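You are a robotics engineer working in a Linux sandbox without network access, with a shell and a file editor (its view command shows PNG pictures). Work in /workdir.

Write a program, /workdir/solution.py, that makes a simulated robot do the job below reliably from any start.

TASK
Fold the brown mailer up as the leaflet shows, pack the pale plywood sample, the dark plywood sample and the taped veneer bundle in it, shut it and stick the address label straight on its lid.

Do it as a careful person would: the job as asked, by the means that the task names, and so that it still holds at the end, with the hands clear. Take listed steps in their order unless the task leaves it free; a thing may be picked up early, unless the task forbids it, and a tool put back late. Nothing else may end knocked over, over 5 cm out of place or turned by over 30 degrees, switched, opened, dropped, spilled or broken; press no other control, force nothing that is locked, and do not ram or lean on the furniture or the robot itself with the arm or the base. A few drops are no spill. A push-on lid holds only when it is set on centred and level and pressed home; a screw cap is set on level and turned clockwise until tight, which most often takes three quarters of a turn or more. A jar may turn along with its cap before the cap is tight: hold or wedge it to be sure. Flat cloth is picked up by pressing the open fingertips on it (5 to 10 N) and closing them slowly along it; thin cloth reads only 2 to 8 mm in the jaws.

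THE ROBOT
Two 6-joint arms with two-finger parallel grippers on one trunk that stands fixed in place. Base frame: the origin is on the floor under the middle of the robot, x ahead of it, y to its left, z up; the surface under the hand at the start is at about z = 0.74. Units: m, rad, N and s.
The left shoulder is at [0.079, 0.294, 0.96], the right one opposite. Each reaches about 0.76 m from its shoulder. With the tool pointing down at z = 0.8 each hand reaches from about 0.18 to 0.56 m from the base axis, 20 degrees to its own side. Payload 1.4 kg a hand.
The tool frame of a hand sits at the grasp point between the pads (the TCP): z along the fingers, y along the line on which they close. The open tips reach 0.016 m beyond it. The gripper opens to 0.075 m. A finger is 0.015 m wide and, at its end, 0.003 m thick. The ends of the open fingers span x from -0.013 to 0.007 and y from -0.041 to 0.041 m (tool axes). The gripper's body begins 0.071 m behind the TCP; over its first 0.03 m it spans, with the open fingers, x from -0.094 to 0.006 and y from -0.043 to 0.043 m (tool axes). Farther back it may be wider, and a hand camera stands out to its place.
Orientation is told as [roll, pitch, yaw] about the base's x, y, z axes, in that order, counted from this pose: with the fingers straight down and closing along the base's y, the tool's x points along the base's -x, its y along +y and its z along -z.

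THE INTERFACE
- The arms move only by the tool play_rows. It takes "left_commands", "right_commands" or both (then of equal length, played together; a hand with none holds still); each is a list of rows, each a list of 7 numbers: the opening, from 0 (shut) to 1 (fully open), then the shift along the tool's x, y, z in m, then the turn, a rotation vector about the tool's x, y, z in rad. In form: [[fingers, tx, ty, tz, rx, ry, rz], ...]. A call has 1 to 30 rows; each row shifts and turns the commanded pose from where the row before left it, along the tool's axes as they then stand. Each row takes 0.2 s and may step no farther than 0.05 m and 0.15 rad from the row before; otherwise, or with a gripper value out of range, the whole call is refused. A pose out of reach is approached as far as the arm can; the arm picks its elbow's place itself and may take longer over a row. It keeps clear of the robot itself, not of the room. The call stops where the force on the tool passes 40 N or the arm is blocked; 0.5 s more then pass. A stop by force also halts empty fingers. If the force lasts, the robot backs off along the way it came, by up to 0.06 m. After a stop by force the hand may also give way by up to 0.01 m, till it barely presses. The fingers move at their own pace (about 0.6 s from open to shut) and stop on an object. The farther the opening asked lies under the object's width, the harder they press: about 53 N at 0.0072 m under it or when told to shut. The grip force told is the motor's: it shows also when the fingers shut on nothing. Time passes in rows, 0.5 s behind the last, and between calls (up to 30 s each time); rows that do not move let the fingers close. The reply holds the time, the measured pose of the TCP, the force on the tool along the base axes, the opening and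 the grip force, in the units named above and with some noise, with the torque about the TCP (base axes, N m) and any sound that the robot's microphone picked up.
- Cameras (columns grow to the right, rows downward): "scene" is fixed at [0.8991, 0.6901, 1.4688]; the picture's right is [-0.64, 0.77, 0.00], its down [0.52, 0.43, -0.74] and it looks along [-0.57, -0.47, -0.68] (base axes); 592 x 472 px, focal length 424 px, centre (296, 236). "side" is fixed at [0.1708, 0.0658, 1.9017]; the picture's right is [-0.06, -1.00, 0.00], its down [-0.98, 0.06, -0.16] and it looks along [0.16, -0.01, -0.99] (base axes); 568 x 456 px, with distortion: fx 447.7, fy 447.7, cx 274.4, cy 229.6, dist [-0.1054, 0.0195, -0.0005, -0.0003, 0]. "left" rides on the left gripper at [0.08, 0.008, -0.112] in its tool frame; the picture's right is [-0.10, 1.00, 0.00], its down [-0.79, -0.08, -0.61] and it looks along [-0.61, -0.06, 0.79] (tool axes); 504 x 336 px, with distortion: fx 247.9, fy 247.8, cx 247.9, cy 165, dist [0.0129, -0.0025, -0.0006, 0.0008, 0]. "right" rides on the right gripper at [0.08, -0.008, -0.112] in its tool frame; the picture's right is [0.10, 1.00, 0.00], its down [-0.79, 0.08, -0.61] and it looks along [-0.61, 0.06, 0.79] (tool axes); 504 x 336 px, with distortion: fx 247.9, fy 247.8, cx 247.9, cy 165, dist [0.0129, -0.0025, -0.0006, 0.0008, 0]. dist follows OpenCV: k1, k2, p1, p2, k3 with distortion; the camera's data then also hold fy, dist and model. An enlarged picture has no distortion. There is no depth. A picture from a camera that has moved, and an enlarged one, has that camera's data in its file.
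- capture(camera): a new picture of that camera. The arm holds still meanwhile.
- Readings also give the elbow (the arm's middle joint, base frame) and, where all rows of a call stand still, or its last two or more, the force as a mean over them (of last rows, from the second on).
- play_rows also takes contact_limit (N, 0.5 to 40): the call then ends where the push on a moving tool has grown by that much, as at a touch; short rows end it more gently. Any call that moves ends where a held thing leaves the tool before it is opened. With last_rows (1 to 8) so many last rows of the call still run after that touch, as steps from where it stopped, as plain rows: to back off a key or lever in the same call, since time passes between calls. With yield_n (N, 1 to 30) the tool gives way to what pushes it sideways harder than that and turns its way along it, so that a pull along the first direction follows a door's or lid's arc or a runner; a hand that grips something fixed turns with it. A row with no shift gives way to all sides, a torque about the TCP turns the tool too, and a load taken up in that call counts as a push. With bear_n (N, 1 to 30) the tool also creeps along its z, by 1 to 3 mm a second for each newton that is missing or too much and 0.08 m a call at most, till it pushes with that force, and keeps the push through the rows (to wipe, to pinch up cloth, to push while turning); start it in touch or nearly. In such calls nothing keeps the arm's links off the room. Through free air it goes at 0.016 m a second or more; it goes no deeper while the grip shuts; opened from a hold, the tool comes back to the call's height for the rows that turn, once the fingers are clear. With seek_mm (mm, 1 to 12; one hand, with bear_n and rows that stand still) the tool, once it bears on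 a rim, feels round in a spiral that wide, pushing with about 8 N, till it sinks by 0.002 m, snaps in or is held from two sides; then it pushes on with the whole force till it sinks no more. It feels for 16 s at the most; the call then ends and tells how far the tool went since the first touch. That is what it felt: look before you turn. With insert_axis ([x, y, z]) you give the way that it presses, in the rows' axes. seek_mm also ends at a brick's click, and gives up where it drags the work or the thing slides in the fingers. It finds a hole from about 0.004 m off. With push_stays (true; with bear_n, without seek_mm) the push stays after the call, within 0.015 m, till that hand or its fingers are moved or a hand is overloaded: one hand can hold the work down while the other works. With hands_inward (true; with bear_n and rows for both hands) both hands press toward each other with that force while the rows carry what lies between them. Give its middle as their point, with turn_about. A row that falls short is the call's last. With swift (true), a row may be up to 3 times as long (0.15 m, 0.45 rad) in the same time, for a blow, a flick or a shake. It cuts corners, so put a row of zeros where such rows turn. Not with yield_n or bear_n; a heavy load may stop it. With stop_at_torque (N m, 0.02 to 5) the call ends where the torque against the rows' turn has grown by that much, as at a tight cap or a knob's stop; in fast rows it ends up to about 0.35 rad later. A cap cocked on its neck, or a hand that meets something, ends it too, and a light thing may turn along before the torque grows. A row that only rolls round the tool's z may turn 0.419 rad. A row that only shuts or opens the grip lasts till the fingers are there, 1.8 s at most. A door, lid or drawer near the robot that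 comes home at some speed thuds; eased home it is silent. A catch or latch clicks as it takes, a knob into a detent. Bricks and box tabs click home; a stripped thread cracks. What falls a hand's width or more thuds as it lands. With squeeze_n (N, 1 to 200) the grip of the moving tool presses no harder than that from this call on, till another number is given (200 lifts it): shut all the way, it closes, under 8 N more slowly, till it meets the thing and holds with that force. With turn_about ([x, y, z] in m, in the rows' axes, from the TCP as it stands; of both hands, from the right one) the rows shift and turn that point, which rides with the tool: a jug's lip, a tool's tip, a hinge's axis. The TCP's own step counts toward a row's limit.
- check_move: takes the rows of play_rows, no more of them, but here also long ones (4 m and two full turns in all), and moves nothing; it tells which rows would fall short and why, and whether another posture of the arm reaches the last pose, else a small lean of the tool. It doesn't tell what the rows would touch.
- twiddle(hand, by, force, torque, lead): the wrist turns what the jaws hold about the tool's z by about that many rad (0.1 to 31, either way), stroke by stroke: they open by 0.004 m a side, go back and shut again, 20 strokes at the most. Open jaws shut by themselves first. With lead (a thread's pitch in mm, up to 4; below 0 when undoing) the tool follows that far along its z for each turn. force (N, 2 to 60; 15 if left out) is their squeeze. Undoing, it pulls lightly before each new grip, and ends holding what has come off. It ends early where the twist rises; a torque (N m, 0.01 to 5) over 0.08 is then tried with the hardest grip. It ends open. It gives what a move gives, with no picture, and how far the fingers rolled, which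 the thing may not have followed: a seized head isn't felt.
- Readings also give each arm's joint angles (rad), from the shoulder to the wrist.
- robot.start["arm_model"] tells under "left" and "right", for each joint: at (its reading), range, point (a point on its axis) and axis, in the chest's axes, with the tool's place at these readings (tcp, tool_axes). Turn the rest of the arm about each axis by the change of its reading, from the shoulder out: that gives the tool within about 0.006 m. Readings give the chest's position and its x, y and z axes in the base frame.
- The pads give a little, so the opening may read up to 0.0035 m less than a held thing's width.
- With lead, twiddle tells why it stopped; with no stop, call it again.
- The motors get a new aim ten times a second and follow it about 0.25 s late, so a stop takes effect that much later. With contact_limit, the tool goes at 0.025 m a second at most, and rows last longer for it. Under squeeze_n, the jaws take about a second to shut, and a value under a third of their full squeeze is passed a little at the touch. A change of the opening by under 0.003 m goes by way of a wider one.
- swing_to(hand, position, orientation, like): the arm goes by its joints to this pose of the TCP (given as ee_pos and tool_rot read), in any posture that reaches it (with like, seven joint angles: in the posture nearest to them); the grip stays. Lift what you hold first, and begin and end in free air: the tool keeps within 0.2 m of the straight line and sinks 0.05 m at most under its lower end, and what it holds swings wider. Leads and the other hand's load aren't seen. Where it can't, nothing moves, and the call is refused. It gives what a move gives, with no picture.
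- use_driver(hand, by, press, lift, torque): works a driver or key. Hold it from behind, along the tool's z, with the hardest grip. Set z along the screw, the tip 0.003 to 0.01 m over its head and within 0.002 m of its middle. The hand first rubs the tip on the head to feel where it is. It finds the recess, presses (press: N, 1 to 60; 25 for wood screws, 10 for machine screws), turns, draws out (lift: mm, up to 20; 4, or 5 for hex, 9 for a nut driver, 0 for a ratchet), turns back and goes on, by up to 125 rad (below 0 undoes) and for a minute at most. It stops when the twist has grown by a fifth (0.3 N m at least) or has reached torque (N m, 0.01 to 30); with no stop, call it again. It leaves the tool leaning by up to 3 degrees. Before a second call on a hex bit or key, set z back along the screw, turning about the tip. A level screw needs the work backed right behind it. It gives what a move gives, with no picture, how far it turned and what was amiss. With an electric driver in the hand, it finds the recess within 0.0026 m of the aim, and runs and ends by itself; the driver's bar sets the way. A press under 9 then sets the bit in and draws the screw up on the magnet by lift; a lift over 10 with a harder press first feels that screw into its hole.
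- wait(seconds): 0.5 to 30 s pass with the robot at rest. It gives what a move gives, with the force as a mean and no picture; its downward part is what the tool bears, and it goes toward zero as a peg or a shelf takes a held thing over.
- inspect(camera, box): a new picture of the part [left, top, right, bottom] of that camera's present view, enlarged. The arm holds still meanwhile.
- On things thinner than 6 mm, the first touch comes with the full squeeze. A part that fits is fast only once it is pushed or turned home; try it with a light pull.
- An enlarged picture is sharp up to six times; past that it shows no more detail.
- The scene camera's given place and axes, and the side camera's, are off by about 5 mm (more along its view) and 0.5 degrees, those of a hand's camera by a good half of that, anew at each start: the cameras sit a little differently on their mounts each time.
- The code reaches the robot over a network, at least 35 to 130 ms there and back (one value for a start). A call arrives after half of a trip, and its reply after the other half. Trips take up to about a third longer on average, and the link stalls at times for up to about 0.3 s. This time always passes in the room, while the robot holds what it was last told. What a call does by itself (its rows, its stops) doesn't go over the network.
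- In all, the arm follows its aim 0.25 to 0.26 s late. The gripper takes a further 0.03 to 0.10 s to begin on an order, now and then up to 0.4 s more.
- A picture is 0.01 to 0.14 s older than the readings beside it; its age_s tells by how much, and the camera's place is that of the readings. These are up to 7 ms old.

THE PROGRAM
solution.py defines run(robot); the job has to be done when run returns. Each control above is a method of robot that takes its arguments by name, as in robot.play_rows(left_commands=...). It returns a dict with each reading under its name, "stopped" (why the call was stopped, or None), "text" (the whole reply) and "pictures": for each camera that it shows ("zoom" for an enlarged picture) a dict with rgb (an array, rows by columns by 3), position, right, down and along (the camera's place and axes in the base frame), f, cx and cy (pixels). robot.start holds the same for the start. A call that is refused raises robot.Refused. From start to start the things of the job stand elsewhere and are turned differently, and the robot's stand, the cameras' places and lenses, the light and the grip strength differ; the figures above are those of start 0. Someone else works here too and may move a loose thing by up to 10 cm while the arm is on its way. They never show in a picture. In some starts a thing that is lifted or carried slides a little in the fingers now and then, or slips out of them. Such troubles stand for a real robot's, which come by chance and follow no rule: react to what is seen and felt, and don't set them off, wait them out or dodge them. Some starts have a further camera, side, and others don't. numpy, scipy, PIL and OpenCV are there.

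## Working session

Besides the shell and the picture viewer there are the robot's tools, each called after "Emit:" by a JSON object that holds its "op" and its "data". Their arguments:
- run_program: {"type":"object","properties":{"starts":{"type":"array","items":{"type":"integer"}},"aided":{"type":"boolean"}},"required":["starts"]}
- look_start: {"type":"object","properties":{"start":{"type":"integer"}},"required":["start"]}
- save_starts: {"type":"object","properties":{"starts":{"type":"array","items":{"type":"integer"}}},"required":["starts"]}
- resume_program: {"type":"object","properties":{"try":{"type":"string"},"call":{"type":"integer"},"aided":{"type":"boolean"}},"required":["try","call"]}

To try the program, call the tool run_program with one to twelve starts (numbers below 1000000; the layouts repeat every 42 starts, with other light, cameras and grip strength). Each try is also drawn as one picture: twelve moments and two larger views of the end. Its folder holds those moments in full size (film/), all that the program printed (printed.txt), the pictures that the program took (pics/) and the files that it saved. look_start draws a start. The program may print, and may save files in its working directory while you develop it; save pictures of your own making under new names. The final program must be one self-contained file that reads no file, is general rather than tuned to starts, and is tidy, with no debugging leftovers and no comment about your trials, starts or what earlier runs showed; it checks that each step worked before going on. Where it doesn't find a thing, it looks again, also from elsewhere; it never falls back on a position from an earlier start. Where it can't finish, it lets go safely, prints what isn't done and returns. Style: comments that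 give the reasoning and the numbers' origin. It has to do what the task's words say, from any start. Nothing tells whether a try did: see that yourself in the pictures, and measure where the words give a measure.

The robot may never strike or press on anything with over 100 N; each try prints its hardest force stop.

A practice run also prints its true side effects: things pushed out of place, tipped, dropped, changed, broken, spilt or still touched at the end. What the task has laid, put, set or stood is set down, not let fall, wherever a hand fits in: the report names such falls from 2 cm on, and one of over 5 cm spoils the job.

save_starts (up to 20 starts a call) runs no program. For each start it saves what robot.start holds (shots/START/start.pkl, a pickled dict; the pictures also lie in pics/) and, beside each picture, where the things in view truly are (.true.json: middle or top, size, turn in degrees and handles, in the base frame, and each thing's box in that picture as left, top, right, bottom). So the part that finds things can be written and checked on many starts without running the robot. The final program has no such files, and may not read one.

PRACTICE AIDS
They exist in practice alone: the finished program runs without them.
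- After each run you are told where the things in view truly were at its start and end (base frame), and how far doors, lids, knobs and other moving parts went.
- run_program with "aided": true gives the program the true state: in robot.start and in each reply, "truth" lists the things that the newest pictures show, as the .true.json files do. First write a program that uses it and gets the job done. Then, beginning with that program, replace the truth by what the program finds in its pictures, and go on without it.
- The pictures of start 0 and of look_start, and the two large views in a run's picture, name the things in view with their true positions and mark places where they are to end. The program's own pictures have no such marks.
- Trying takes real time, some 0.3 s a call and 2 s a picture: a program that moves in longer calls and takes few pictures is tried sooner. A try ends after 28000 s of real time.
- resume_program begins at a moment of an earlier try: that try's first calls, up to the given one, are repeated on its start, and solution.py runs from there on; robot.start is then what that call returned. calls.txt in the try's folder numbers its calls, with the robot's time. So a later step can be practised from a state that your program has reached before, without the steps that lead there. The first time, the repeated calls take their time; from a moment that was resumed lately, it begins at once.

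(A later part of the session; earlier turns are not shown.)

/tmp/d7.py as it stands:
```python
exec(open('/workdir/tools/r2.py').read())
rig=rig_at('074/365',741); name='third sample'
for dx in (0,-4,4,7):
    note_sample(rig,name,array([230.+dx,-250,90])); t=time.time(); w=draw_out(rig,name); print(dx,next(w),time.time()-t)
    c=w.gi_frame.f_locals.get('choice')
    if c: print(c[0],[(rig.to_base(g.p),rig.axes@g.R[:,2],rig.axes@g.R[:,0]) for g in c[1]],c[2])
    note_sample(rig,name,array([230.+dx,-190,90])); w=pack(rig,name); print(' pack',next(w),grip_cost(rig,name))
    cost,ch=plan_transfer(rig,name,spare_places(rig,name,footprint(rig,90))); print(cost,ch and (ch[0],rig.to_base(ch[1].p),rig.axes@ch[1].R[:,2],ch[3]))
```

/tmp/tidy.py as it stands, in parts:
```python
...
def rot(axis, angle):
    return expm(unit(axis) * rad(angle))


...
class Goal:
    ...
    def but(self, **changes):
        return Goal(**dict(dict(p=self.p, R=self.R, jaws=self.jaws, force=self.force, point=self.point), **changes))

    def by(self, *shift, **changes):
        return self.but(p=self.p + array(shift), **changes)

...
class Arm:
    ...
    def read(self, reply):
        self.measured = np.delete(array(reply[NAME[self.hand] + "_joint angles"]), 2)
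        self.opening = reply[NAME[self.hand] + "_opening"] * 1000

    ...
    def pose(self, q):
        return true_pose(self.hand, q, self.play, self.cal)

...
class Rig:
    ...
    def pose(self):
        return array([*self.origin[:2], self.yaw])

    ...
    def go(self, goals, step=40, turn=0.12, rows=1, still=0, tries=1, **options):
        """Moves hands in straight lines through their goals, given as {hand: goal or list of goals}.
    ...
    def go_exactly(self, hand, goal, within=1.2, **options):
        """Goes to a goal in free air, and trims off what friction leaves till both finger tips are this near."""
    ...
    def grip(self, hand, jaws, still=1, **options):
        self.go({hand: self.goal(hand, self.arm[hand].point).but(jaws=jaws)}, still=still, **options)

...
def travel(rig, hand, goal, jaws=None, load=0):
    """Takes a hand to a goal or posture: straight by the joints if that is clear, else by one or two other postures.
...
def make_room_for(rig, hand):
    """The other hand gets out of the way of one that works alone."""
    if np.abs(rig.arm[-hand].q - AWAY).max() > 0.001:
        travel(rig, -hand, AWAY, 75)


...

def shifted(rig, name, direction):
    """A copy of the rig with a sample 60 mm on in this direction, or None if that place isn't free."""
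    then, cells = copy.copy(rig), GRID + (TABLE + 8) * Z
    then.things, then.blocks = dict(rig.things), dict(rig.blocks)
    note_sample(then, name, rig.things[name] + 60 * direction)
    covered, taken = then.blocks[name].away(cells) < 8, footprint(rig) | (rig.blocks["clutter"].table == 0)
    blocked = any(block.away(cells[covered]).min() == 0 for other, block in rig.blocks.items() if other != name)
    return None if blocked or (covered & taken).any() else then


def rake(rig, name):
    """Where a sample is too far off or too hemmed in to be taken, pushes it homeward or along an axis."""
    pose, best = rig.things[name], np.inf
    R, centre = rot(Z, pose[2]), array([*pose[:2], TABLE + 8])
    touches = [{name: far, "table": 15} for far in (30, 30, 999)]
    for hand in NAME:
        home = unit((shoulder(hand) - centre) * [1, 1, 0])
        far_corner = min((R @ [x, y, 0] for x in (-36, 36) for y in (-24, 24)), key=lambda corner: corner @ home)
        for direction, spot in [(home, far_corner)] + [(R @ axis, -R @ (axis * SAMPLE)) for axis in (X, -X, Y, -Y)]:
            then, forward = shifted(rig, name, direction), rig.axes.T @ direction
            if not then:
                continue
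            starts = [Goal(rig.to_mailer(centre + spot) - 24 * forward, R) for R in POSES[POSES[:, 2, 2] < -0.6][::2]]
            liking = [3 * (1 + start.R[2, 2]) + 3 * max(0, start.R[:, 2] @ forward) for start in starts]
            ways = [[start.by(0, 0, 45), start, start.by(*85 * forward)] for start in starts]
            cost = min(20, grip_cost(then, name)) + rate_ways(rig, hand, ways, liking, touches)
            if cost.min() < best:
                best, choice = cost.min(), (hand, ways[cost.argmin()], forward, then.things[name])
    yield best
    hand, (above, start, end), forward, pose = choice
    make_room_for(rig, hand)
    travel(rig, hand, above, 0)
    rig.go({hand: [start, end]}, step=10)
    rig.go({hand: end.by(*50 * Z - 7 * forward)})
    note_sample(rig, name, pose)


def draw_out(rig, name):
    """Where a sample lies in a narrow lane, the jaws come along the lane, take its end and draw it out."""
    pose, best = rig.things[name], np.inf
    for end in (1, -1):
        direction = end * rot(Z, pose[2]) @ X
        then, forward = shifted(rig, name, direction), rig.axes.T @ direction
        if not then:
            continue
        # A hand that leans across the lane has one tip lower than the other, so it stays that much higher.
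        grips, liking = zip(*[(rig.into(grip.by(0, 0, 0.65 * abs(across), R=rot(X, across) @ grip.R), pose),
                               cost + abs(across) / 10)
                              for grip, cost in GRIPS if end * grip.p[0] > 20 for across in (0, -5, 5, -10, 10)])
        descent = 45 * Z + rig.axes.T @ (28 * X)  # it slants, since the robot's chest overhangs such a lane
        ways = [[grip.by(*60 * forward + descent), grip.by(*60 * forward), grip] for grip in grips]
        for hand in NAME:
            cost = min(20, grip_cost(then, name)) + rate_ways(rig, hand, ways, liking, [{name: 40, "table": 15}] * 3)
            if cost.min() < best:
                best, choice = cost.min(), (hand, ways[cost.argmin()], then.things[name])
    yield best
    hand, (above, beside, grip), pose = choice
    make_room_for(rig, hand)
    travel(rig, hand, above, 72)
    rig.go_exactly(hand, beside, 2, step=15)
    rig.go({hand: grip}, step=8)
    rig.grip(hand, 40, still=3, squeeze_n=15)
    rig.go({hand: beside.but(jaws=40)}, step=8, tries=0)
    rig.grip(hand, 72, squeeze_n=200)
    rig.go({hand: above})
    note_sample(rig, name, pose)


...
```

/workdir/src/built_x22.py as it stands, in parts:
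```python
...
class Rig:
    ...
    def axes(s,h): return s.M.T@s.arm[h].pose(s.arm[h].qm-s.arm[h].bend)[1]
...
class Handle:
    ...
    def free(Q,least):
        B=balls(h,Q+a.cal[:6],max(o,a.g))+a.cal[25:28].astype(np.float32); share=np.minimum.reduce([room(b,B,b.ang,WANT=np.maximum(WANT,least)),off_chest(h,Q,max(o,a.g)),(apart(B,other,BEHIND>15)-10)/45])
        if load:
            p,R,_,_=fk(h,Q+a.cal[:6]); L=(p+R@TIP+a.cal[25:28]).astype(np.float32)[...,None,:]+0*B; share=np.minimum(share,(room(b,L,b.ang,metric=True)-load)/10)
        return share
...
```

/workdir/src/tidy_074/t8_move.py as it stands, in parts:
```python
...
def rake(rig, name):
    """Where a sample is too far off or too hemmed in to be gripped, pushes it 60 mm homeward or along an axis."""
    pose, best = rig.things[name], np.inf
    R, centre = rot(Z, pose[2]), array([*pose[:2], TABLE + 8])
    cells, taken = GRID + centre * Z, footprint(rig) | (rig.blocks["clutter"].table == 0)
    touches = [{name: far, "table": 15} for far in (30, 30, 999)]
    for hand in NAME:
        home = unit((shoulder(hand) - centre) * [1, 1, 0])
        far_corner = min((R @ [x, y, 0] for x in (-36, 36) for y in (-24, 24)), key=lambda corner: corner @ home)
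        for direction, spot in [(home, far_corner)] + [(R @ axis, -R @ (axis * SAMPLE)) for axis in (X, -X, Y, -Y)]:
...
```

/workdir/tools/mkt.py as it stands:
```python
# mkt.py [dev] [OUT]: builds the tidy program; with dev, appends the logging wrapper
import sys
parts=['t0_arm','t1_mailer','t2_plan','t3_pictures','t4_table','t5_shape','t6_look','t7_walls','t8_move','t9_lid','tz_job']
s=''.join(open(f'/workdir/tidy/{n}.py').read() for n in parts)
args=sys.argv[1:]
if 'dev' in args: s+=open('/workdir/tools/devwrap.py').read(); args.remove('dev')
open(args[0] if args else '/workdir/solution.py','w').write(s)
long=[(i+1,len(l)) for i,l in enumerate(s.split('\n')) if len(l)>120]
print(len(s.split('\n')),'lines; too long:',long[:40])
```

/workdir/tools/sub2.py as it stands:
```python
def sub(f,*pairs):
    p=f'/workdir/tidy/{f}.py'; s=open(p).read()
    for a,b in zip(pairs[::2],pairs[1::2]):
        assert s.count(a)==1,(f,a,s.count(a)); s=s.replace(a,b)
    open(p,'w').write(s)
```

```bash
cd /workdir; export OMP_NUM_THREADS=1; cat > /tmp/e.py <<'E'
exec(open('/workdir/tools/sub2.py').read())
sub('t8_move','''def shifted(rig, name, direction):
    """A copy of the rig with a sample 60 mm on in this direction, or None if that place isn't free."""''',
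'''def shifted(rig, name, shift):
    """A copy of the rig with a sample shifted by this much, or None if that place isn't free."""''',
'rig.things[name] + 60 * direction)','rig.things[name] + shift)',
'pushes it homeward or along an axis."""','pushes it 60 mm homeward or along an axis."""',
'''            then, forward = shifted(rig, name, direction), rig.axes.T @ direction
            if not then:
                continue
            starts''','''            then, forward = shifted(rig, name, 60 * direction), rig.axes.T @ direction
            if not then:
                continue
            starts''',
'''    """Where a sample lies in a narrow lane, the jaws come along the lane, take its end and draw it out."""
''','''    """Where a sample lies in a narrow lane, the jaws come along the lane, take its end and draw it out.

    They draw it by its own length, and then 30 mm away from the robot's chest, which overhangs such a lane.
    """
''',
'''        direction = end * rot(Z, pose[2]) @ X
        then, forward = shifted(rig, name, direction), rig.axes.T @ direction
''','''        along = 100 * end * rot(Z, pose[2]) @ X
        then = shifted(rig, name, along + 30 * X)
''',
'''        descent = 45 * Z + rig.axes.T @ (28 * X)  # it slants, since the robot's chest overhangs such a lane
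        ways = [[grip.by(*60 * forward + descent), grip.by(*60 * forward), grip] for grip in grips]
''','''        shifts = array([along + 30 * X + 50 * Z, along + 30 * X, 0.6 * along, 0 * along]) @ rig.axes
        ways = [[grip.by(*shift) for shift in shifts] for grip in grips]
''','[{name: 40, "table": 15}] * 3)','[{name: 40, "table": 15}] * 4)',
'''    hand, (above, beside, grip), pose = choice
    make_room_for(rig, hand)
    travel(rig, hand, above, 72)
    rig.go_exactly(hand, beside, 2, step=15)
''','''    hand, (above, outside, beside, grip), pose = choice
    make_room_for(rig, hand)
    travel(rig, hand, above, 72)
    rig.go({hand: outside.by(0, 0, 3)}, step=15)
    rig.go_exactly(hand, beside, 2, step=15)
''','''    rig.go({hand: beside.but(jaws=40)}, step=8, tries=0)
''','''    rig.go({hand: [beside.but(jaws=40), outside.but(jaws=40)]}, step=8, tries=0)
''')
E
python3 /tmp/e.py; python3 tools/mkt.py /tmp/tidy.py; python3 tools/undef.py /tmp/tidy.py; sed -i 's/array(\[230.+dx,-190,90\])/array([260.+dx,-150,90])/' /tmp/d7.py; python3 /tmp/d7.py; (V=1 timeout 500 python3 tools/mock2.py 25 > /tmp/m25.out 2>&1 &); python3 tools/mkt.py dev
```

```text
3553 lines; too long: []
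unused {'hand', 'rig'} ['Posed', 'poses']
unused {'angle'} ['Push', '<lambda>']
unused globals ['__builtins__', '__doc__', 'run']
0 6.235862393776576 0.17702865600585938
1 [(array([ 260. , -122. ,  799.5]), array([-0.1, -0.5, -0.9]), array([ 0. , -0.9,  0.5])), (array([ 260. , -122. ,  749.5]), array([-0.1, -0.5, -0.9]), array([ 0. , -0.9,  0.5])), (array([ 230. , -162. ,  749.5]), array([-0.1, -0.5, -0.9]), array([ 0. , -0.9,  0.5])), (array([ 230. , -222. ,  749.5]), array([-0.1, -0.5, -0.9]), array([ 0. , -0.9,  0.5]))] [ 260. -150.   90.]
 pack 0.81 0.0
0.03597408392819248 (1, array([ 260., -150.,  744.]), array([ 0.,  0., -1.]), Place(pose=(np.float64(380.0), np.float64(-470.0), 0), height=0, cost=np.float64(0.03597408392819248)))
-4 8.428080801765123 0.17549419403076172
1 [(array([ 256. , -122. ,  799.5]), array([-0.1, -0.5, -0.9]), array([ 0. , -0.9,  0.5])), (array([ 256. , -122. ,  749.5]), array([-0.1, -0.5, -0.9]), array([ 0. , -0.9,  0.5])), (array([ 226. , -162. ,  749.5]), array([-0.1, -0.5, -0.9]), array([ 0. , -0.9,  0.5])), (array([ 226. , -222. ,  749.5]), array([-0.1, -0.5, -0.9]), array([ 0. , -0.9,  0.5]))] [ 256. -150.   90.]
 pack 0.81 0.0
0.03597408392819248 (1, array([ 256., -150.,  744.]), array([ 0.,  0., -1.]), Place(pose=(np.float64(380.0), np.float64(-470.0), 0), height=0, cost=np.float64(0.03597408392819248)))
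4 3.9912968770662944 0.17883539199829102
1 [(array([ 264. , -122. ,  796.3]), array([-0. , -0.5, -0.9]), array([-0. , -0.9,  0.5])), (array([ 264. , -122. ,  746.3]), array([-0. , -0.5, -0.9]), array([-0. , -0.9,  0.5])), (array([ 234. , -162. ,  746.3]), array([-0. , -0.5, -0.9]), array([-0. , -0.9,  0.5])), (array([ 234. , -222. ,  746.3]), array([-0. , -0.5, -0.9]), array([-0. , -0.9,  0.5]))] [ 264. -150.   90.]
 pack 0.81 0.0
0.03597408392819248 (1, array([ 264., -150.,  744.]), array([ 0.,  0., -1.]), Place(pose=(np.float64(380.0), np.float64(-470.0), 0), height=0, cost=np.float64(0.03597408392819248)))
7 2.9782903808231156 0.18186068534851074
1 [(array([ 267. , -122. ,  796.3]), array([-0. , -0.5, -0.9]), array([-0. , -0.9,  0.5])), (array([ 267. , -122. ,  746.3]), array([-0. , -0.5, -0.9]), array([-0. , -0.9,  0.5])), (array([ 237. , -162. ,  746.3]), array([-0. , -0.5, -0.9]), array([-0. , -0.9,  0.5])), (array([ 237. , -222. ,  746.3]), array([-0. , -0.5, -0.9]), array([-0. , -0.9,  0.5]))] [ 267. -150.   90.]
 pack 0.81 0.0
0.03597408392819248 (1, array([ 267., -150.,  744.]), array([ 0.,  0., -1.]), Place(pose=(np.float64(380.0), np.float64(-470.0), 0), height=0, cost=np.float64(0.03597408392819248)))
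3599 lines; too long: [(3574, 148), (3580, 152), (3581, 281), (3582, 126), (3590, 156)]
```

Emit:
{"op": "run_program", "data": {"starts": [361,406,407,373,374,375,376,377,378,379,380,381]}}

```text
start 361: the program ran to its end; ended at 1521 s after 601 calls; force stops 0; side effects: none; picture: runs/075_start361/film.png
truly, at the start (base frame, m): brown mailer middle [0.266, 0.23, 0.741], turned -39.0 degrees; pale plywood sample middle [0.331, 0.592, 0.749], turned -117.0 degrees; brown mailer inside top [0.269, 0.233, 0.743], turned -39.0 degrees; dark plywood sample middle [0.196, 0.486, 0.749], turned -12.0 degrees; taped veneer bundle middle [0.218, -0.209, 0.749], turned 174.0 degrees; address label middle [0.502, -0.124, 0.815], turned -98.0 degrees; brown mailer back wall middle [0.325, 0.302, 0.741], turned to -0.0 degrees (shut 90.0, open 0.0); brown mailer left back ear middle [0.225, 0.381, 0.741], turned to 0.0 degrees (shut 90.0, open 0.0); brown mailer left outer wall middle [0.162, 0.315, 0.741], turned to 0.0 degrees (shut 90.0, open 0.0); brown mailer left wall top middle [0.135, 0.337, 0.741], turned to 0.0 degrees (shut 90.0, open 0.0); brown mailer lid middle [0.383, 0.373, 0.741], turned to -0.0 degrees (shut 90.0, open 0.0); brown mailer front wall middle [0.208, 0.158, 0.741], turned to 0.0 degrees (shut 90.0, open 0.0); brown mailer left lid wing middle [0.294, 0.446, 0.741], turned to 0.0 degrees (shut 90.0, open 0.0); brown mailer left front ear middle [0.11, 0.239, 0.741], turned to -0.0 degrees (shut 90.0, open 0.0); brown mailer left inner wall middle [0.108, 0.359, 0.741], turned to 0.0 degrees (shut 90.0, open 0.0); brown mailer right back ear middle [0.423, 0.22, 0.741], turned to 0.0 degrees (shut 90.0, open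 0.0)
truly, at the end (base frame, m): brown mailer middle [0.374, 0.096, 0.742], turned -80.0 degrees; pale plywood sample middle [0.434, 0.603, 0.749], turned 120.0 degrees; brown mailer inside top [0.378, 0.097, 0.743], turned -80.0 degrees; dark plywood sample middle [0.296, 0.606, 0.749], turned 0.0 degrees; taped veneer bundle middle [0.381, -0.408, 0.749], turned 60.0 degrees; address label middle [0.502, -0.124, 0.815], turned -98.0 degrees; brown mailer left inner wall middle [0.339, 0.287, 0.786], turned to 1.2 degrees (shut 90.0, open 0.0); brown mailer left wall top middle [0.345, 0.257, 0.77], turned to 1.2 degrees (shut 90.0, open 0.0); brown mailer left front ear middle [0.32, 0.189, 0.774], turned to 86.9 degrees (shut 90.0, open 0.0); brown mailer left outer wall middle [0.35, 0.226, 0.755], turned to 25.3 degrees (shut 90.0, open 0.0); brown mailer left back ear middle [0.422, 0.209, 0.782], turned to 84.1 degrees (shut 90.0, open 0.0); brown mailer front wall middle [0.311, 0.085, 0.773], turned to 85.3 degrees (shut 90.0, open 0.0); brown mailer left lid wing middle [0.509, 0.238, 0.819], turned to 0.1 degrees (shut 90.0, open 0.0); brown mailer right inner wall middle [0.408, -0.095, 0.786], turned to 1.3 degrees (shut 90.0, open 0.0); brown mailer lid middle [0.529, 0.124, 0.818], turned to -0.3 degrees (shut 90.0, open 0.0); brown mailer back wall middle [0.459, 0.111, 0.761], turned to 38.6 degrees (shut 90.0, open 0.0)
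truly, parts that move: brown mailer back wall turns from 90 (shut) to 0 (open) degrees: -0 at the start, -0.2 to 84.2 on the way, 38.6 at the end; brown mailer left back ear turns from 90 (shut) to 0 (open) degrees: 0 at the start, 0 to 142.5 on the way, 84.1 at the end; brown mailer left outer wall turns from 90 (shut) to 0 (open) degrees: 0 at the start, 0 to 59.9 on the way, 25.3 at the end; brown mailer left wall top turns from 90 (shut) to 0 (open) degrees: 0 at the start, 0 to 9 on the way, 1.2 at the end; brown mailer lid turns from 90 (shut) to 0 (open) degrees: -0 at the start, -0.3 to 0.4 on the way, -0.3 at the end; brown mailer front wall turns from 90 (shut) to 0 (open) degrees: 0 at the start, 0 to 143.9 on the way, 85.3 at the end; brown mailer left lid wing turns from 90 (shut) to 0 (open) degrees: 0 at the start, 0 to 0.1 on the way, 0.1 at the end; brown mailer left front ear turns from 90 (shut) to 0 (open) degrees: -0 at the start, -19.6 to 147 on the way, 86.9 at the end
Trying again: the arms find no way to raise the back wall.
Trying again: the arms find no way to raise the back wall.
Trying again: the arms find no way to raise the back wall.
Trying again: the arms find no way to roll the sides in.
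Trying again: the arms find no way to roll the sides in.
Trying again: the arms find no way to roll the sides in.
Trying again: the arms find no way to roll the sides in.
Trying again: the arms find no way to roll the sides in.
Trying again: the arms find no way to roll the sides in.
Giving up: the attempts to roll the sides in don't succeed.
Not done: roll the sides in, pack the samples, fold the wings, fold the tuck flap, shut the lid, stick the label on.

start 406: the program ran to its end; ended at 1626 s after 921 calls; force stops 0; side effects: none; picture: runs/075_start406/film.png
truly, at the start (base frame, m): brown mailer middle [0.438, 0.194, 0.741], turned -93.0 degrees; pale plywood sample middle [0.326, 0.511, 0.749], turned -67.0 degrees; brown mailer inside top [0.442, 0.194, 0.743], turned -93.0 degrees; dark plywood sample middle [0.652, 0.427, 0.749], turned 8.0 degrees; taped veneer bundle middle [0.468, -0.326, 0.749], turned -120.0 degrees; address label middle [0.581, -0.182, 0.815], turned -60.0 degrees; brown mailer left front ear middle [0.352, 0.325, 0.741], turned to -0.0 degrees (shut 90.0, open 0.0); brown mailer front wall middle [0.345, 0.198, 0.741], turned to 0.0 degrees (shut 90.0, open 0.0); brown mailer left outer wall middle [0.444, 0.329, 0.741], turned to 0.0 degrees (shut 90.0, open 0.0); brown mailer left wall top middle [0.446, 0.364, 0.741], turned to 0.0 degrees (shut 90.0, open 0.0); brown mailer left inner wall middle [0.447, 0.398, 0.741], turned to 0.0 degrees (shut 90.0, open 0.0); brown mailer right front ear middle [0.341, 0.071, 0.741], turned to -0.0 degrees (shut 90.0, open 0.0); brown mailer left back ear middle [0.535, 0.317, 0.741], turned to 0.0 degrees (shut 90.0, open 0.0); brown mailer back wall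 middle [0.531, 0.19, 0.741], turned to -0.0 degrees (shut 90.0, open 0.0); brown mailer right outer wall middle [0.432, 0.059, 0.741], turned to 0.0 degrees (shut 90.0, open 0.0); brown mailer right wall top middle [0.43, 0.024, 0.741], turned to 0.0 degrees (shut 90.0, open 0.0)
truly, at the end (base frame, m): brown mailer middle [0.41, 0.132, 0.741], turned -104.0 degrees; pale plywood sample middle [0.412, 0.547, 0.749], turned -60.0 degrees; brown mailer inside top [0.414, 0.131, 0.743], turned -104.0 degrees; dark plywood sample middle [0.524, 0.572, 0.749], turned 1.0 degrees; taped veneer bundle middle [0.468, -0.326, 0.749], turned -120.0 degrees; address label middle [0.581, -0.182, 0.815], turned -60.0 degrees; brown mailer left inner wall middle [0.438, 0.244, 0.81], turned to 70.0 degrees (shut 90.0, open 0.0); brown mailer left front ear middle [0.397, 0.241, 0.776], turned to 85.4 degrees (shut 90.0, open 0.0); brown mailer left wall top middle [0.444, 0.271, 0.794], turned to 34.8 degrees (shut 90.0, open 0.0); brown mailer front wall middle [0.346, 0.148, 0.772], turned to 80.7 degrees (shut 90.0, open 0.0); brown mailer left outer wall middle [0.44, 0.252, 0.766], turned to 51.2 degrees (shut 90.0, open 0.0); brown mailer right inner wall middle [0.364, -0.059, 0.779], turned to 0.8 degrees (shut 90.0, open 0.0); brown mailer left back ear middle [0.495, 0.215, 0.782], turned to 88.4 degrees (shut 90.0, open 0.0); brown mailer right front ear middle [0.348, 0.043, 0.776], turned to 85.9 degrees (shut 90.0, open 0.0); brown mailer right wall top middle [0.371, -0.028, 0.765], turned to 0.7 degrees (shut 90.0, open 0.0); brown mailer left lid wing middle [0.581, 0.209, 0.831], turned to 0.1 degrees (shut 90.0, open 0.0)
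truly, parts that move: brown mailer left front ear turns from 90 (shut) to 0 (open) degrees: -0 at the start, -1.2 to 144.4 on the way, 85.4 at the end; brown mailer front wall turns from 90 (shut) to 0 (open) degrees: 0 at the start, 0 to 135.8 on the way, 80.7 at the end; brown mailer left outer wall turns from 90 (shut) to 0 (open) degrees: 0 at the start, -0.4 to 91 on the way, 51.2 at the end; brown mailer left wall top turns from 90 (shut) to 0 (open) degrees: 0 at the start, -0.6 to 74.1 on the way, 34.8 at the end; brown mailer left inner wall turns from 90 (shut) to 0 (open) degrees: 0 at the start, -0.5 to 120.1 on the way, 70 at the end; brown mailer right front ear turns from 90 (shut) to 0 (open) degrees: -0 at the start, -2.7 to 145.9 on the way, 85.9 at the end; brown mailer left back ear turns from 90 (shut) to 0 (open) degrees: 0 at the start, -0.3 to 149.3 on the way, 88.4 at the end; brown mailer back wall turns from 90 (shut) to 0 (open) degrees: -0 at the start, -0.9 to 89.2 on the way, 46.3 at the end
Trying again: the ear slips out of the jaws.
Giving up: the attempts to roll the sides in don't succeed.
Not done: roll the sides in, pack the samples, fold the wings, fold the tuck flap, shut the lid, stick the label on.

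start 407: the program ran to its end; ended at 1604 s after 836 calls; force stops 0; side effects: none; picture: runs/075_start407/film.png
truly, at the start (base frame, m): brown mailer middle [0.262, 0.095, 0.741], turned -110.0 degrees; pale plywood sample middle [0.288, 0.401, 0.749], turned -74.0 degrees; brown mailer inside top [0.266, 0.094, 0.743], turned -110.0 degrees; dark plywood sample middle [0.466, 0.379, 0.749], turned 120.0 degrees; taped veneer bundle middle [0.237, -0.254, 0.749], turned -91.0 degrees; address label middle [0.322, -0.273, 0.815], turned -112.0 degrees; brown mailer left outer wall middle [0.307, 0.222, 0.741], turned to 0.0 degrees (shut 90.0, open 0.0); brown mailer left wall top middle [0.319, 0.255, 0.741], turned to 0.0 degrees (shut 90.0, open 0.0); brown mailer left inner wall middle [0.331, 0.287, 0.741], turned to 0.0 degrees (shut 90.0, open 0.0); brown mailer left back ear middle [0.391, 0.184, 0.741], turned to 0.0 degrees (shut 90.0, open 0.0); brown mailer left front ear middle [0.218, 0.246, 0.741], turned to -0.0 degrees (shut 90.0, open 0.0); brown mailer right back ear middle [0.306, -0.056, 0.741], turned to 0.0 degrees (shut 90.0, open 0.0); brown mailer right outer wall middle [0.217, -0.032, 0.741], turned to 0.0 degrees (shut 90.0, open 0.0); brown mailer right wall top middle [0.205, -0.065, 0.741], turned to 0.0 degrees (shut 90.0, open 0.0); brown mailer back wall middle [0.35, 0.064, 0.741], turned to -0.0 degrees (shut 90.0, open 0.0); brown mailer right inner wall middle [0.193, -0.097, 0.741], turned to 0.0 degrees (shut 90.0, open 0.0)
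truly, at the end (base frame, m): brown mailer middle [0.428, 0.049, 0.741], turned -72.0 degrees; pale plywood sample middle [0.439, 0.022, 0.752], turned 18.0 degrees; brown mailer inside top [0.432, 0.05, 0.743], turned -72.0 degrees; dark plywood sample middle [0.415, 0.081, 0.752], turned 18.0 degrees; taped veneer bundle middle [0.428, 0.049, 0.77], turned -162.0 degrees; address label middle [0.448, 0.034, 0.804], turned -74.0 degrees; label feeder middle [0.358, -0.287, 0.777], turned -112.0 degrees; brown mailer left wall top middle [0.397, 0.144, 0.805], turned to 80.8 degrees (shut 90.0, open 0.0); brown mailer left front ear middle [0.364, 0.133, 0.773], turned to 89.5 degrees (shut 90.0, open 0.0); brown mailer left outer wall middle [0.396, 0.147, 0.773], turned to 89.6 degrees (shut 90.0, open 0.0); brown mailer left inner wall middle [0.398, 0.14, 0.775], turned to 98.5 degrees (shut 90.0, open 0.0); brown mailer left lid wing middle [0.409, 0.135, 0.779], turned to 98.7 degrees (shut 90.0, open 0.0); brown mailer left back ear middle [0.433, 0.155, 0.775], turned to 89.7 degrees (shut 90.0, open 0.0); brown mailer lid middle [0.436, 0.051, 0.802], turned to 98.5 degrees (shut 90.0, open 0.0); brown mailer front wall middle [0.369, 0.029, 0.773], turned to 88.1 degrees (shut 90.0, open 0.0); brown mailer tuck flap middle [0.376, 0.032, 0.772], turned to 80.3 degrees (shut 90.0, open 0.0)
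truly, parts that move: brown mailer left outer wall turns from 90 (shut) to 0 (open) degrees: 0 at the start, 0 to 90.4 on the way, 89.6 at the end; brown mailer left wall top turns from 90 (shut) to 0 (open) degrees: 0 at the start, 0 to 97.8 on the way, 80.8 at the end; brown mailer left inner wall turns from 90 (shut) to 0 (open) degrees: 0 at the start, 0 to 110.2 on the way, 98.5 at the end; brown mailer left back ear turns from 90 (shut) to 0 (open) degrees: 0 at the start, 0 to 146.6 on the way, 89.7 at the end; brown mailer left front ear turns from 90 (shut) to 0 (open) degrees: -0 at the start, -21.6 to 143.2 on the way, 89.5 at the end; brown mailer right back ear turns from 90 (shut) to 0 (open) degrees: 0 at the start, -0.1 to 147.5 on the way, 89.5 at the end; brown mailer right outer wall turns from 90 (shut) to 0 (open) degrees: 0 at the start, -1 to 90.4 on the way, 89.6 at the end; brown mailer right wall top turns from 90 (shut) to 0 (open) degrees: 0 at the start, 0 to 87.7 on the way, 78.7 at the end
Done: the mailer is packed and shut, and its label is straight to 2 degrees.

start 373: the program ran to its end; ended at 1522 s after 774 calls; force stops 0; side effects: none; picture: runs/075_start373/film.png
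truly, at the start (base frame, m): brown mailer middle [0.433, 0.022, 0.741], turned -87.0 degrees; pale plywood sample middle [0.467, 0.347, 0.749], turned -161.0 degrees; brown mailer inside top [0.437, 0.022, 0.743], turned -87.0 degrees; dark plywood sample middle [0.479, 0.536, 0.749], turned 110.0 degrees; taped veneer bundle middle [0.36, -0.363, 0.749], turned -102.0 degrees; address label middle [0.64, -0.236, 0.815], turned -53.0 degrees; brown mailer right inner wall middle [0.444, -0.182, 0.741], turned to 0.0 degrees (shut 90.0, open 0.0); brown mailer left inner wall middle [0.422, 0.226, 0.741], turned to 0.0 degrees (shut 90.0, open 0.0); brown mailer right wall top middle [0.442, -0.148, 0.741], turned to 0.0 degrees (shut 90.0, open 0.0); brown mailer left wall top middle [0.424, 0.192, 0.741], turned to 0.0 degrees (shut 90.0, open 0.0); brown mailer right front ear middle [0.348, -0.11, 0.741], turned to -0.0 degrees (shut 90.0, open 0.0); brown mailer right outer wall middle [0.44, -0.113, 0.741], turned to 0.0 degrees (shut 90.0, open 0.0)
truly, at the end (base frame, m): brown mailer middle [0.414, -0.004, 0.741], turned -106.0 degrees; pale plywood sample middle [0.415, -0.005, 0.77], turned 163.0 degrees; brown mailer inside top [0.418, -0.005, 0.743], turned -106.0 degrees; taped veneer bundle middle [0.406, -0.035, 0.752], turned 163.0 degrees; address label middle [0.415, -0.029, 0.804], turned -107.0 degrees; brown mailer right wall top middle [0.386, -0.1, 0.805], turned to 82.2 degrees (shut 90.0, open 0.0); brown mailer right front ear middle [0.352, -0.09, 0.773], turned to 89.5 degrees (shut 90.0, open 0.0); brown mailer right outer wall middle [0.385, -0.103, 0.773], turned to 89.6 degrees (shut 90.0, open 0.0); brown mailer left wall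 top middle [0.442, 0.092, 0.805], turned to 80.1 degrees (shut 90.0, open 0.0); brown mailer right inner wall middle [0.387, -0.096, 0.774], turned to 97.1 degrees (shut 90.0, open 0.0); brown mailer left front ear middle [0.409, 0.102, 0.773], turned to 89.5 degrees (shut 90.0, open 0.0); brown mailer right lid wing middle [0.397, -0.09, 0.779], turned to 101.8 degrees (shut 90.0, open 0.0); brown mailer right back ear middle [0.422, -0.111, 0.775], turned to 89.7 degrees (shut 90.0, open 0.0); brown mailer left outer wall middle [0.443, 0.095, 0.773], turned to 89.6 degrees (shut 90.0, open 0.0); brown mailer left inner wall middle [0.441, 0.089, 0.775], turned to 99.2 degrees (shut 90.0, open 0.0); brown mailer left lid wing middle [0.446, 0.077, 0.779], turned to 102.9 degrees (shut 90.0, open 0.0)
truly, parts that move: brown mailer right inner wall turns from 90 (shut) to 0 (open) degrees: 0 at the start, -0.6 to 110 on the way, 97.1 at the end; brown mailer left inner wall turns from 90 (shut) to 0 (open) degrees: 0 at the start, -0.1 to 110 on the way, 99.2 at the end; brown mailer right wall top turns from 90 (shut) to 0 (open) degrees: 0 at the start, -0.8 to 94.8 on the way, 82.2 at the end; brown mailer left wall top turns from 90 (shut) to 0 (open) degrees: 0 at the start, 0 to 89.1 on the way, 80.1 at the end; brown mailer right front ear turns from 90 (shut) to 0 (open) degrees: -0 at the start, -13.4 to 143.4 on the way, 89.5 at the end; brown mailer right outer wall turns from 90 (shut) to 0 (open) degrees: 0 at the start, 0 to 90.4 on the way, 89.6 at the end; brown mailer left outer wall turns from 90 (shut) to 0 (open) degrees: 0 at the start, 0 to 90.4 on the way, 89.6 at the end; brown mailer left front ear turns from 90 (shut) to 0 (open) degrees: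 -0 at the start, -1.5 to 147.1 on the way, 89.5 at the end
Done: the mailer is packed and shut, and its label is straight to 0 degrees.

start 374: the program ran to its end; ended at 1416 s after 785 calls; force stops 0; side effects: none; picture: runs/075_start374/film.png
truly, at the start (base frame, m): brown mailer middle [0.398, -0.119, 0.741], turned -22.0 degrees; pale plywood sample middle [0.291, 0.197, 0.749], turned -165.0 degrees; brown mailer inside top [0.399, -0.115, 0.743], turned -22.0 degrees; dark plywood sample middle [0.462, 0.261, 0.749], turned -63.0 degrees; taped veneer bundle middle [0.296, -0.363, 0.749], turned 57.0 degrees; address label middle [0.458, -0.38, 0.815], turned -111.0 degrees; brown mailer left back ear middle [0.314, 0.014, 0.741], turned to 0.0 degrees (shut 90.0, open 0.0); brown mailer front wall middle [0.363, -0.205, 0.741], turned to 0.0 degrees (shut 90.0, open 0.0); brown mailer left inner wall middle [0.208, -0.042, 0.741], turned to 0.0 degrees (shut 90.0, open 0.0); brown mailer left wall top middle [0.24, -0.055, 0.741], turned to 0.0 degrees (shut 90.0, open 0.0); brown mailer left front ear middle [0.245, -0.156, 0.741], turned to -0.0 degrees (shut 90.0, open 0.0); brown mailer left lid wing middle [0.36, 0.096, 0.741], turned to 0.0 degrees (shut 90.0, open 0.0); brown mailer left outer wall middle [0.273, -0.068, 0.741], turned to 0.0 degrees (shut 90.0, open 0.0); brown mailer right front ear middle [0.482, -0.251, 0.741], turned to -0.0 degrees (shut 90.0, open 0.0); brown mailer back wall middle [0.433, -0.032, 0.741], turned to -0.0 degrees (shut 90.0, open 0.0); brown mailer lid middle [0.467, 0.052, 0.741], turned to -0.0 degrees (shut 90.0, open 0.0)
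truly, at the end (base frame, m): brown mailer middle [0.406, 0.078, 0.741], turned -73.0 degrees; pale plywood sample middle [0.42, 0.051, 0.752], turned -164.0 degrees; brown mailer inside top [0.41, 0.079, 0.743], turned -73.0 degrees; dark plywood sample middle [0.397, 0.109, 0.752], turned 17.0 degrees; taped veneer bundle middle [0.408, 0.077, 0.77], turned 16.0 degrees; address label middle [0.413, 0.059, 0.803], turned -74.0 degrees; brown mailer left wall top middle [0.376, 0.174, 0.805], turned to 81.9 degrees (shut 90.0, open 0.0); brown mailer left front ear middle [0.343, 0.163, 0.773], turned to 89.5 degrees (shut 90.0, open 0.0); brown mailer left outer wall middle [0.375, 0.177, 0.773], turned to 89.6 degrees (shut 90.0, open 0.0); brown mailer left inner wall middle [0.377, 0.17, 0.774], turned to 97.4 degrees (shut 90.0, open 0.0); brown mailer left lid wing middle [0.388, 0.163, 0.779], turned to 102.9 degrees (shut 90.0, open 0.0); brown mailer left back ear middle [0.412, 0.184, 0.775], turned to 89.7 degrees (shut 90.0, open 0.0); brown mailer lid middle [0.414, 0.08, 0.802], turned to 98.4 degrees (shut 90.0, open 0.0); brown mailer front wall middle [0.346, 0.059, 0.773], turned to 88.2 degrees (shut 90.0, open 0.0); brown mailer tuck flap middle [0.353, 0.062, 0.772], turned to 80.3 degrees (shut 90.0, open 0.0); label feeder middle [0.494, -0.393, 0.777], turned -111.0 degrees
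truly, parts that move: brown mailer left back ear turns from 90 (shut) to 0 (open) degrees: 0 at the start, 0 to 142.1 on the way, 89.7 at the end; brown mailer front wall turns from 90 (shut) to 0 (open) degrees: 0 at the start, 0 to 143.8 on the way, 88.2 at the end; brown mailer left inner wall turns from 90 (shut) to 0 (open) degrees: 0 at the start, 0 to 110 on the way, 97.4 at the end; brown mailer left wall top turns from 90 (shut) to 0 (open) degrees: 0 at the start, 0 to 97.8 on the way, 81.9 at the end; brown mailer left front ear turns from 90 (shut) to 0 (open) degrees: -0 at the start, -20.7 to 149.5 on the way, 89.5 at the end; brown mailer left lid wing turns from 90 (shut) to 0 (open) degrees: 0 at the start, 0 to 172 on the way, 102.9 at the end; brown mailer left outer wall turns from 90 (shut) to 0 (open) degrees: 0 at the start, -0.1 to 90.4 on the way, 89.6 at the end; brown mailer right front ear turns from 90 (shut) to 0 (open) degrees: -0 at the start, -8.4 to 138.3 on the way, 89.5 at the end
Done: the mailer is packed and shut, and its label is straight to 1 degrees.

start 375: the program ran to its end; ended at 1238 s after 660 calls; force stops 0; side effects: none; picture: runs/075_start375/film.png
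truly, at the start (base frame, m): brown mailer middle [0.461, -0.016, 0.741], turned -127.0 degrees; pale plywood sample middle [0.386, 0.362, 0.749], turned 89.0 degrees; brown mailer inside top [0.465, -0.018, 0.743], turned -127.0 degrees; dark plywood sample middle [0.608, 0.298, 0.749], turned 158.0 degrees; taped veneer bundle middle [0.37, -0.4, 0.749], turned 21.0 degrees; address label middle [0.594, -0.389, 0.815], turned -123.0 degrees; brown mailer right wall top middle [0.359, -0.152, 0.741], turned to 0.0 degrees (shut 90.0, open 0.0); brown mailer right front ear middle [0.312, -0.063, 0.741], turned to -0.0 degrees (shut 90.0, open 0.0); brown mailer right inner wall middle [0.339, -0.179, 0.741], turned to 0.0 degrees (shut 90.0, open 0.0); brown mailer right outer wall middle [0.38, -0.124, 0.741], turned to 0.0 degrees (shut 90.0, open 0.0); brown mailer front wall middle [0.387, 0.04, 0.741], turned to 0.0 degrees (shut 90.0, open 0.0); brown mailer left front ear middle [0.465, 0.141, 0.741], turned to -0.0 degrees (shut 90.0, open 0.0); brown mailer right back ear middle [0.458, -0.173, 0.741], turned to 0.0 degrees (shut 90.0, open 0.0); brown mailer back wall middle [0.536, -0.072, 0.741], turned to -0.0 degrees (shut 90.0, open 0.0); brown mailer left outer wall middle [0.543, 0.092, 0.741], turned to 0.0 degrees (shut 90.0, open 0.0); brown mailer right lid wing middle [0.54, -0.22, 0.741], turned to 0.0 degrees (shut 90.0, open 0.0)
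truly, at the end (base frame, m): brown mailer middle [0.431, -0.007, 0.741], turned -108.0 degrees; pale plywood sample middle [0.44, 0.02, 0.752], turned -19.0 degrees; brown mailer inside top [0.435, -0.008, 0.743], turned -108.0 degrees; dark plywood sample middle [0.436, -0.011, 0.77], turned 158.0 degrees; taped veneer bundle middle [0.419, -0.041, 0.752], turned -17.0 degrees; address label middle [0.428, -0.025, 0.803], turned -108.0 degrees; brown mailer right wall top middle [0.4, -0.102, 0.805], turned to 86.4 degrees (shut 90.0, open 0.0); brown mailer right front ear middle [0.367, -0.091, 0.773], turned to 89.5 degrees (shut 90.0, open 0.0); brown mailer right outer wall middle [0.399, -0.105, 0.773], turned to 89.5 degrees (shut 90.0, open 0.0); brown mailer right inner wall middle [0.402, -0.098, 0.774], turned to 92.9 degrees (shut 90.0, open 0.0); brown mailer right lid wing middle [0.412, -0.092, 0.779], turned to 102.9 degrees (shut 90.0, open 0.0); brown mailer right back ear middle [0.436, -0.113, 0.774], turned to 89.5 degrees (shut 90.0, open 0.0); brown mailer left wall top middle [0.462, 0.089, 0.805], turned to 81.4 degrees (shut 90.0, open 0.0); brown mailer left front ear middle [0.429, 0.1, 0.773], turned to 89.5 degrees (shut 90.0, open 0.0); brown mailer left outer wall middle [0.463, 0.092, 0.773], turned to 89.6 degrees (shut 90.0, open 0.0); brown mailer left inner wall middle [0.461, 0.085, 0.775], turned to 97.9 degrees (shut 90.0, open 0.0)
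truly, parts that move: brown mailer right wall top turns from 90 (shut) to 0 (open) degrees: 0 at the start, -0.5 to 87.4 on the way, 86.4 at the end; brown mailer right front ear turns from 90 (shut) to 0 (open) degrees: -0 at the start, -19 to 141.4 on the way, 89.5 at the end; brown mailer right inner wall turns from 90 (shut) to 0 (open) degrees: 0 at the start, -0.4 to 111.8 on the way, 92.9 at the end; brown mailer right outer wall turns from 90 (shut) to 0 (open) degrees: 0 at the start, 0 to 90.4 on the way, 89.5 at the end; brown mailer front wall turns from 90 (shut) to 0 (open) degrees: 0 at the start, 0 to 143.2 on the way, 87.9 at the end; brown mailer left front ear turns from 90 (shut) to 0 (open) degrees: -0 at the start, -19 to 142.8 on the way, 89.5 at the end; brown mailer right back ear turns from 90 (shut) to 0 (open) degrees: 0 at the start, 0 to 141.7 on the way, 89.5 at the end; brown mailer back wall turns from 90 (shut) to 0 (open) degrees: -0 at the start, -0.1 to 89.8 on the way, 84.1 at the end
Done: the mailer is packed and shut, and its label is straight to 1 degrees.

start 376: the program ran to its end; ended at 1508 s after 795 calls; force stops 0; side effects: none; picture: runs/075_start376/film.png
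truly, at the start (base frame, m): brown mailer middle [0.327, 0.082, 0.741], turned -78.0 degrees; pale plywood sample middle [0.358, 0.541, 0.749], turned 92.0 degrees; brown mailer inside top [0.331, 0.082, 0.743], turned -78.0 degrees; dark plywood sample middle [0.473, 0.36, 0.749], turned 101.0 degrees; taped veneer bundle middle [0.621, -0.062, 0.749], turned 174.0 degrees; address label middle [0.385, -0.252, 0.815], turned -86.0 degrees; brown mailer right front ear middle [0.264, -0.062, 0.741], turned to -0.0 degrees (shut 90.0, open 0.0); brown mailer left outer wall middle [0.298, 0.213, 0.741], turned to 0.0 degrees (shut 90.0, open 0.0); brown mailer left wall top middle [0.291, 0.248, 0.741], turned to 0.0 degrees (shut 90.0, open 0.0); brown mailer right outer wall middle [0.355, -0.05, 0.741], turned to 0.0 degrees (shut 90.0, open 0.0); brown mailer left back ear middle [0.39, 0.225, 0.741], turned to 0.0 degrees (shut 90.0, open 0.0); brown mailer left inner wall middle [0.284, 0.281, 0.741], turned to 0.0 degrees (shut 90.0, open 0.0); brown mailer right wall top middle [0.362, -0.085, 0.741], turned to 0.0 degrees (shut 90.0, open 0.0); brown mailer front wall middle [0.236, 0.062, 0.741], turned to 0.0 degrees (shut 90.0, open 0.0); brown mailer right inner wall middle [0.37, -0.118, 0.741], turned to 0.0 degrees (shut 90.0, open 0.0); brown mailer left front ear middle [0.21, 0.187, 0.741], turned to -0.0 degrees (shut 90.0, open 0.0)
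truly, at the end (base frame, m): brown mailer middle [0.425, 0.042, 0.741], turned -100.0 degrees; pale plywood sample middle [0.419, 0.01, 0.752], turned -10.0 degrees; brown mailer inside top [0.429, 0.042, 0.743], turned -100.0 degrees; dark plywood sample middle [0.431, 0.07, 0.752], turned -10.0 degrees; taped veneer bundle middle [0.432, 0.036, 0.77], turned 170.0 degrees; address label middle [0.43, 0.022, 0.804], turned -103.0 degrees; label feeder middle [0.423, -0.249, 0.777], turned -86.0 degrees; brown mailer left wall top middle [0.442, 0.141, 0.805], turned to 80.8 degrees (shut 90.0, open 0.0); brown mailer left front ear middle [0.407, 0.147, 0.773], turned to 89.5 degrees (shut 90.0, open 0.0); brown mailer left outer wall middle [0.442, 0.144, 0.773], turned to 89.6 degrees (shut 90.0, open 0.0); brown mailer left inner wall middle [0.441, 0.137, 0.775], turned to 98.4 degrees (shut 90.0, open 0.0); brown mailer left lid wing middle [0.448, 0.127, 0.779], turned to 100.2 degrees (shut 90.0, open 0.0); brown mailer right wall top middle [0.408, -0.057, 0.805], turned to 81.5 degrees (shut 90.0, open 0.0); brown mailer front wall middle [0.363, 0.053, 0.773], turned to 87.8 degrees (shut 90.0, open 0.0); brown mailer tuck flap middle [0.371, 0.051, 0.772], turned to 80.3 degrees (shut 90.0, open 0.0); brown mailer right front ear middle [0.373, -0.051, 0.773], turned to 89.5 degrees (shut 90.0, open 0.0)
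truly, parts that move: brown mailer right front ear turns from 90 (shut) to 0 (open) degrees: -0 at the start, -6.7 to 139.2 on the way, 89.5 at the end; brown mailer left outer wall turns from 90 (shut) to 0 (open) degrees: 0 at the start, -0.3 to 90.5 on the way, 89.6 at the end; brown mailer left wall top turns from 90 (shut) to 0 (open) degrees: 0 at the start, 0 to 92.4 on the way, 80.8 at the end; brown mailer right outer wall turns from 90 (shut) to 0 (open) degrees: 0 at the start, -0.5 to 90.4 on the way, 89.6 at the end; brown mailer left back ear turns from 90 (shut) to 0 (open) degrees: 0 at the start, 0 to 154 on the way, 89.6 at the end; brown mailer left inner wall turns from 90 (shut) to 0 (open) degrees: 0 at the start, 0 to 110.6 on the way, 98.4 at the end; brown mailer right wall top turns from 90 (shut) to 0 (open) degrees: 0 at the start, 0 to 96 on the way, 81.5 at the end; brown mailer front wall turns from 90 (shut) to 0 (open) degrees: 0 at the start, 0 to 142.8 on the way, 87.8 at the end
Done: the mailer is packed and shut, and its label is straight to 3 degrees.

start 377: the program ran to its end; ended at 1352 s after 771 calls; force stops 0; side effects: none; picture: runs/075_start377/film.png
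truly, at the start (base frame, m): brown mailer middle [0.462, -0.021, 0.741], turned -88.0 degrees; pale plywood sample middle [0.571, 0.234, 0.749], turned 124.0 degrees; brown mailer inside top [0.466, -0.02, 0.743], turned -88.0 degrees; dark plywood sample middle [0.401, 0.331, 0.749], turned 1.0 degrees; taped veneer bundle middle [0.371, -0.337, 0.749], turned 48.0 degrees; address label middle [0.66, -0.33, 0.815], turned -74.0 degrees; brown mailer right front ear middle [0.374, -0.15, 0.741], turned to -0.0 degrees (shut 90.0, open 0.0); brown mailer right wall top middle [0.467, -0.19, 0.741], turned to 0.0 degrees (shut 90.0, open 0.0); brown mailer right outer wall middle [0.466, -0.155, 0.741], turned to 0.0 degrees (shut 90.0, open 0.0); brown mailer right inner wall middle [0.468, -0.225, 0.741], turned to 0.0 degrees (shut 90.0, open 0.0); brown mailer left front ear middle [0.367, 0.104, 0.741], turned to -0.0 degrees (shut 90.0, open 0.0); brown mailer front wall middle [0.369, -0.023, 0.741], turned to 0.0 degrees (shut 90.0, open 0.0); brown mailer left wall top middle [0.457, 0.149, 0.741], turned to 0.0 degrees (shut 90.0, open 0.0); brown mailer left outer wall middle [0.458, 0.114, 0.741], turned to 0.0 degrees (shut 90.0, open 0.0); brown mailer left inner wall middle [0.456, 0.184, 0.741], turned to 0.0 degrees (shut 90.0, open 0.0); brown mailer right back ear middle [0.557, -0.145, 0.741], turned to 0.0 degrees (shut 90.0, open 0.0)
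truly, at the end (base frame, m): brown mailer middle [0.423, -0.019, 0.741], turned -105.0 degrees; pale plywood sample middle [0.428, -0.022, 0.77], turned 163.0 degrees; brown mailer inside top [0.427, -0.02, 0.743], turned -105.0 degrees; dark plywood sample middle [0.433, 0.008, 0.752], turned -15.0 degrees; taped veneer bundle middle [0.415, -0.052, 0.752], turned -16.0 degrees; address label middle [0.425, -0.039, 0.804], turned -105.0 degrees; brown mailer right wall top middle [0.397, -0.116, 0.805], turned to 78.7 degrees (shut 90.0, open 0.0); brown mailer right front ear middle [0.364, -0.106, 0.772], turned to 89.5 degrees (shut 90.0, open 0.0); brown mailer right outer wall middle [0.396, -0.119, 0.773], turned to 89.6 degrees (shut 90.0, open 0.0); brown mailer right inner wall middle [0.398, -0.112, 0.775], turned to 100.5 degrees (shut 90.0, open 0.0); brown mailer right lid wing middle [0.409, -0.106, 0.779], turned to 99.2 degrees (shut 90.0, open 0.0); brown mailer right back ear middle [0.433, -0.125, 0.775], turned to 89.5 degrees (shut 90.0, open 0.0); brown mailer left wall top middle [0.45, 0.078, 0.805], turned to 81.4 degrees (shut 90.0, open 0.0); brown mailer left front ear middle [0.416, 0.087, 0.772], turned to 89.5 degrees (shut 90.0, open 0.0); brown mailer left outer wall middle [0.451, 0.081, 0.773], turned to 89.6 degrees (shut 90.0, open 0.0); brown mailer left inner wall middle [0.449, 0.074, 0.775], turned to 97.9 degrees (shut 90.0, open 0.0)
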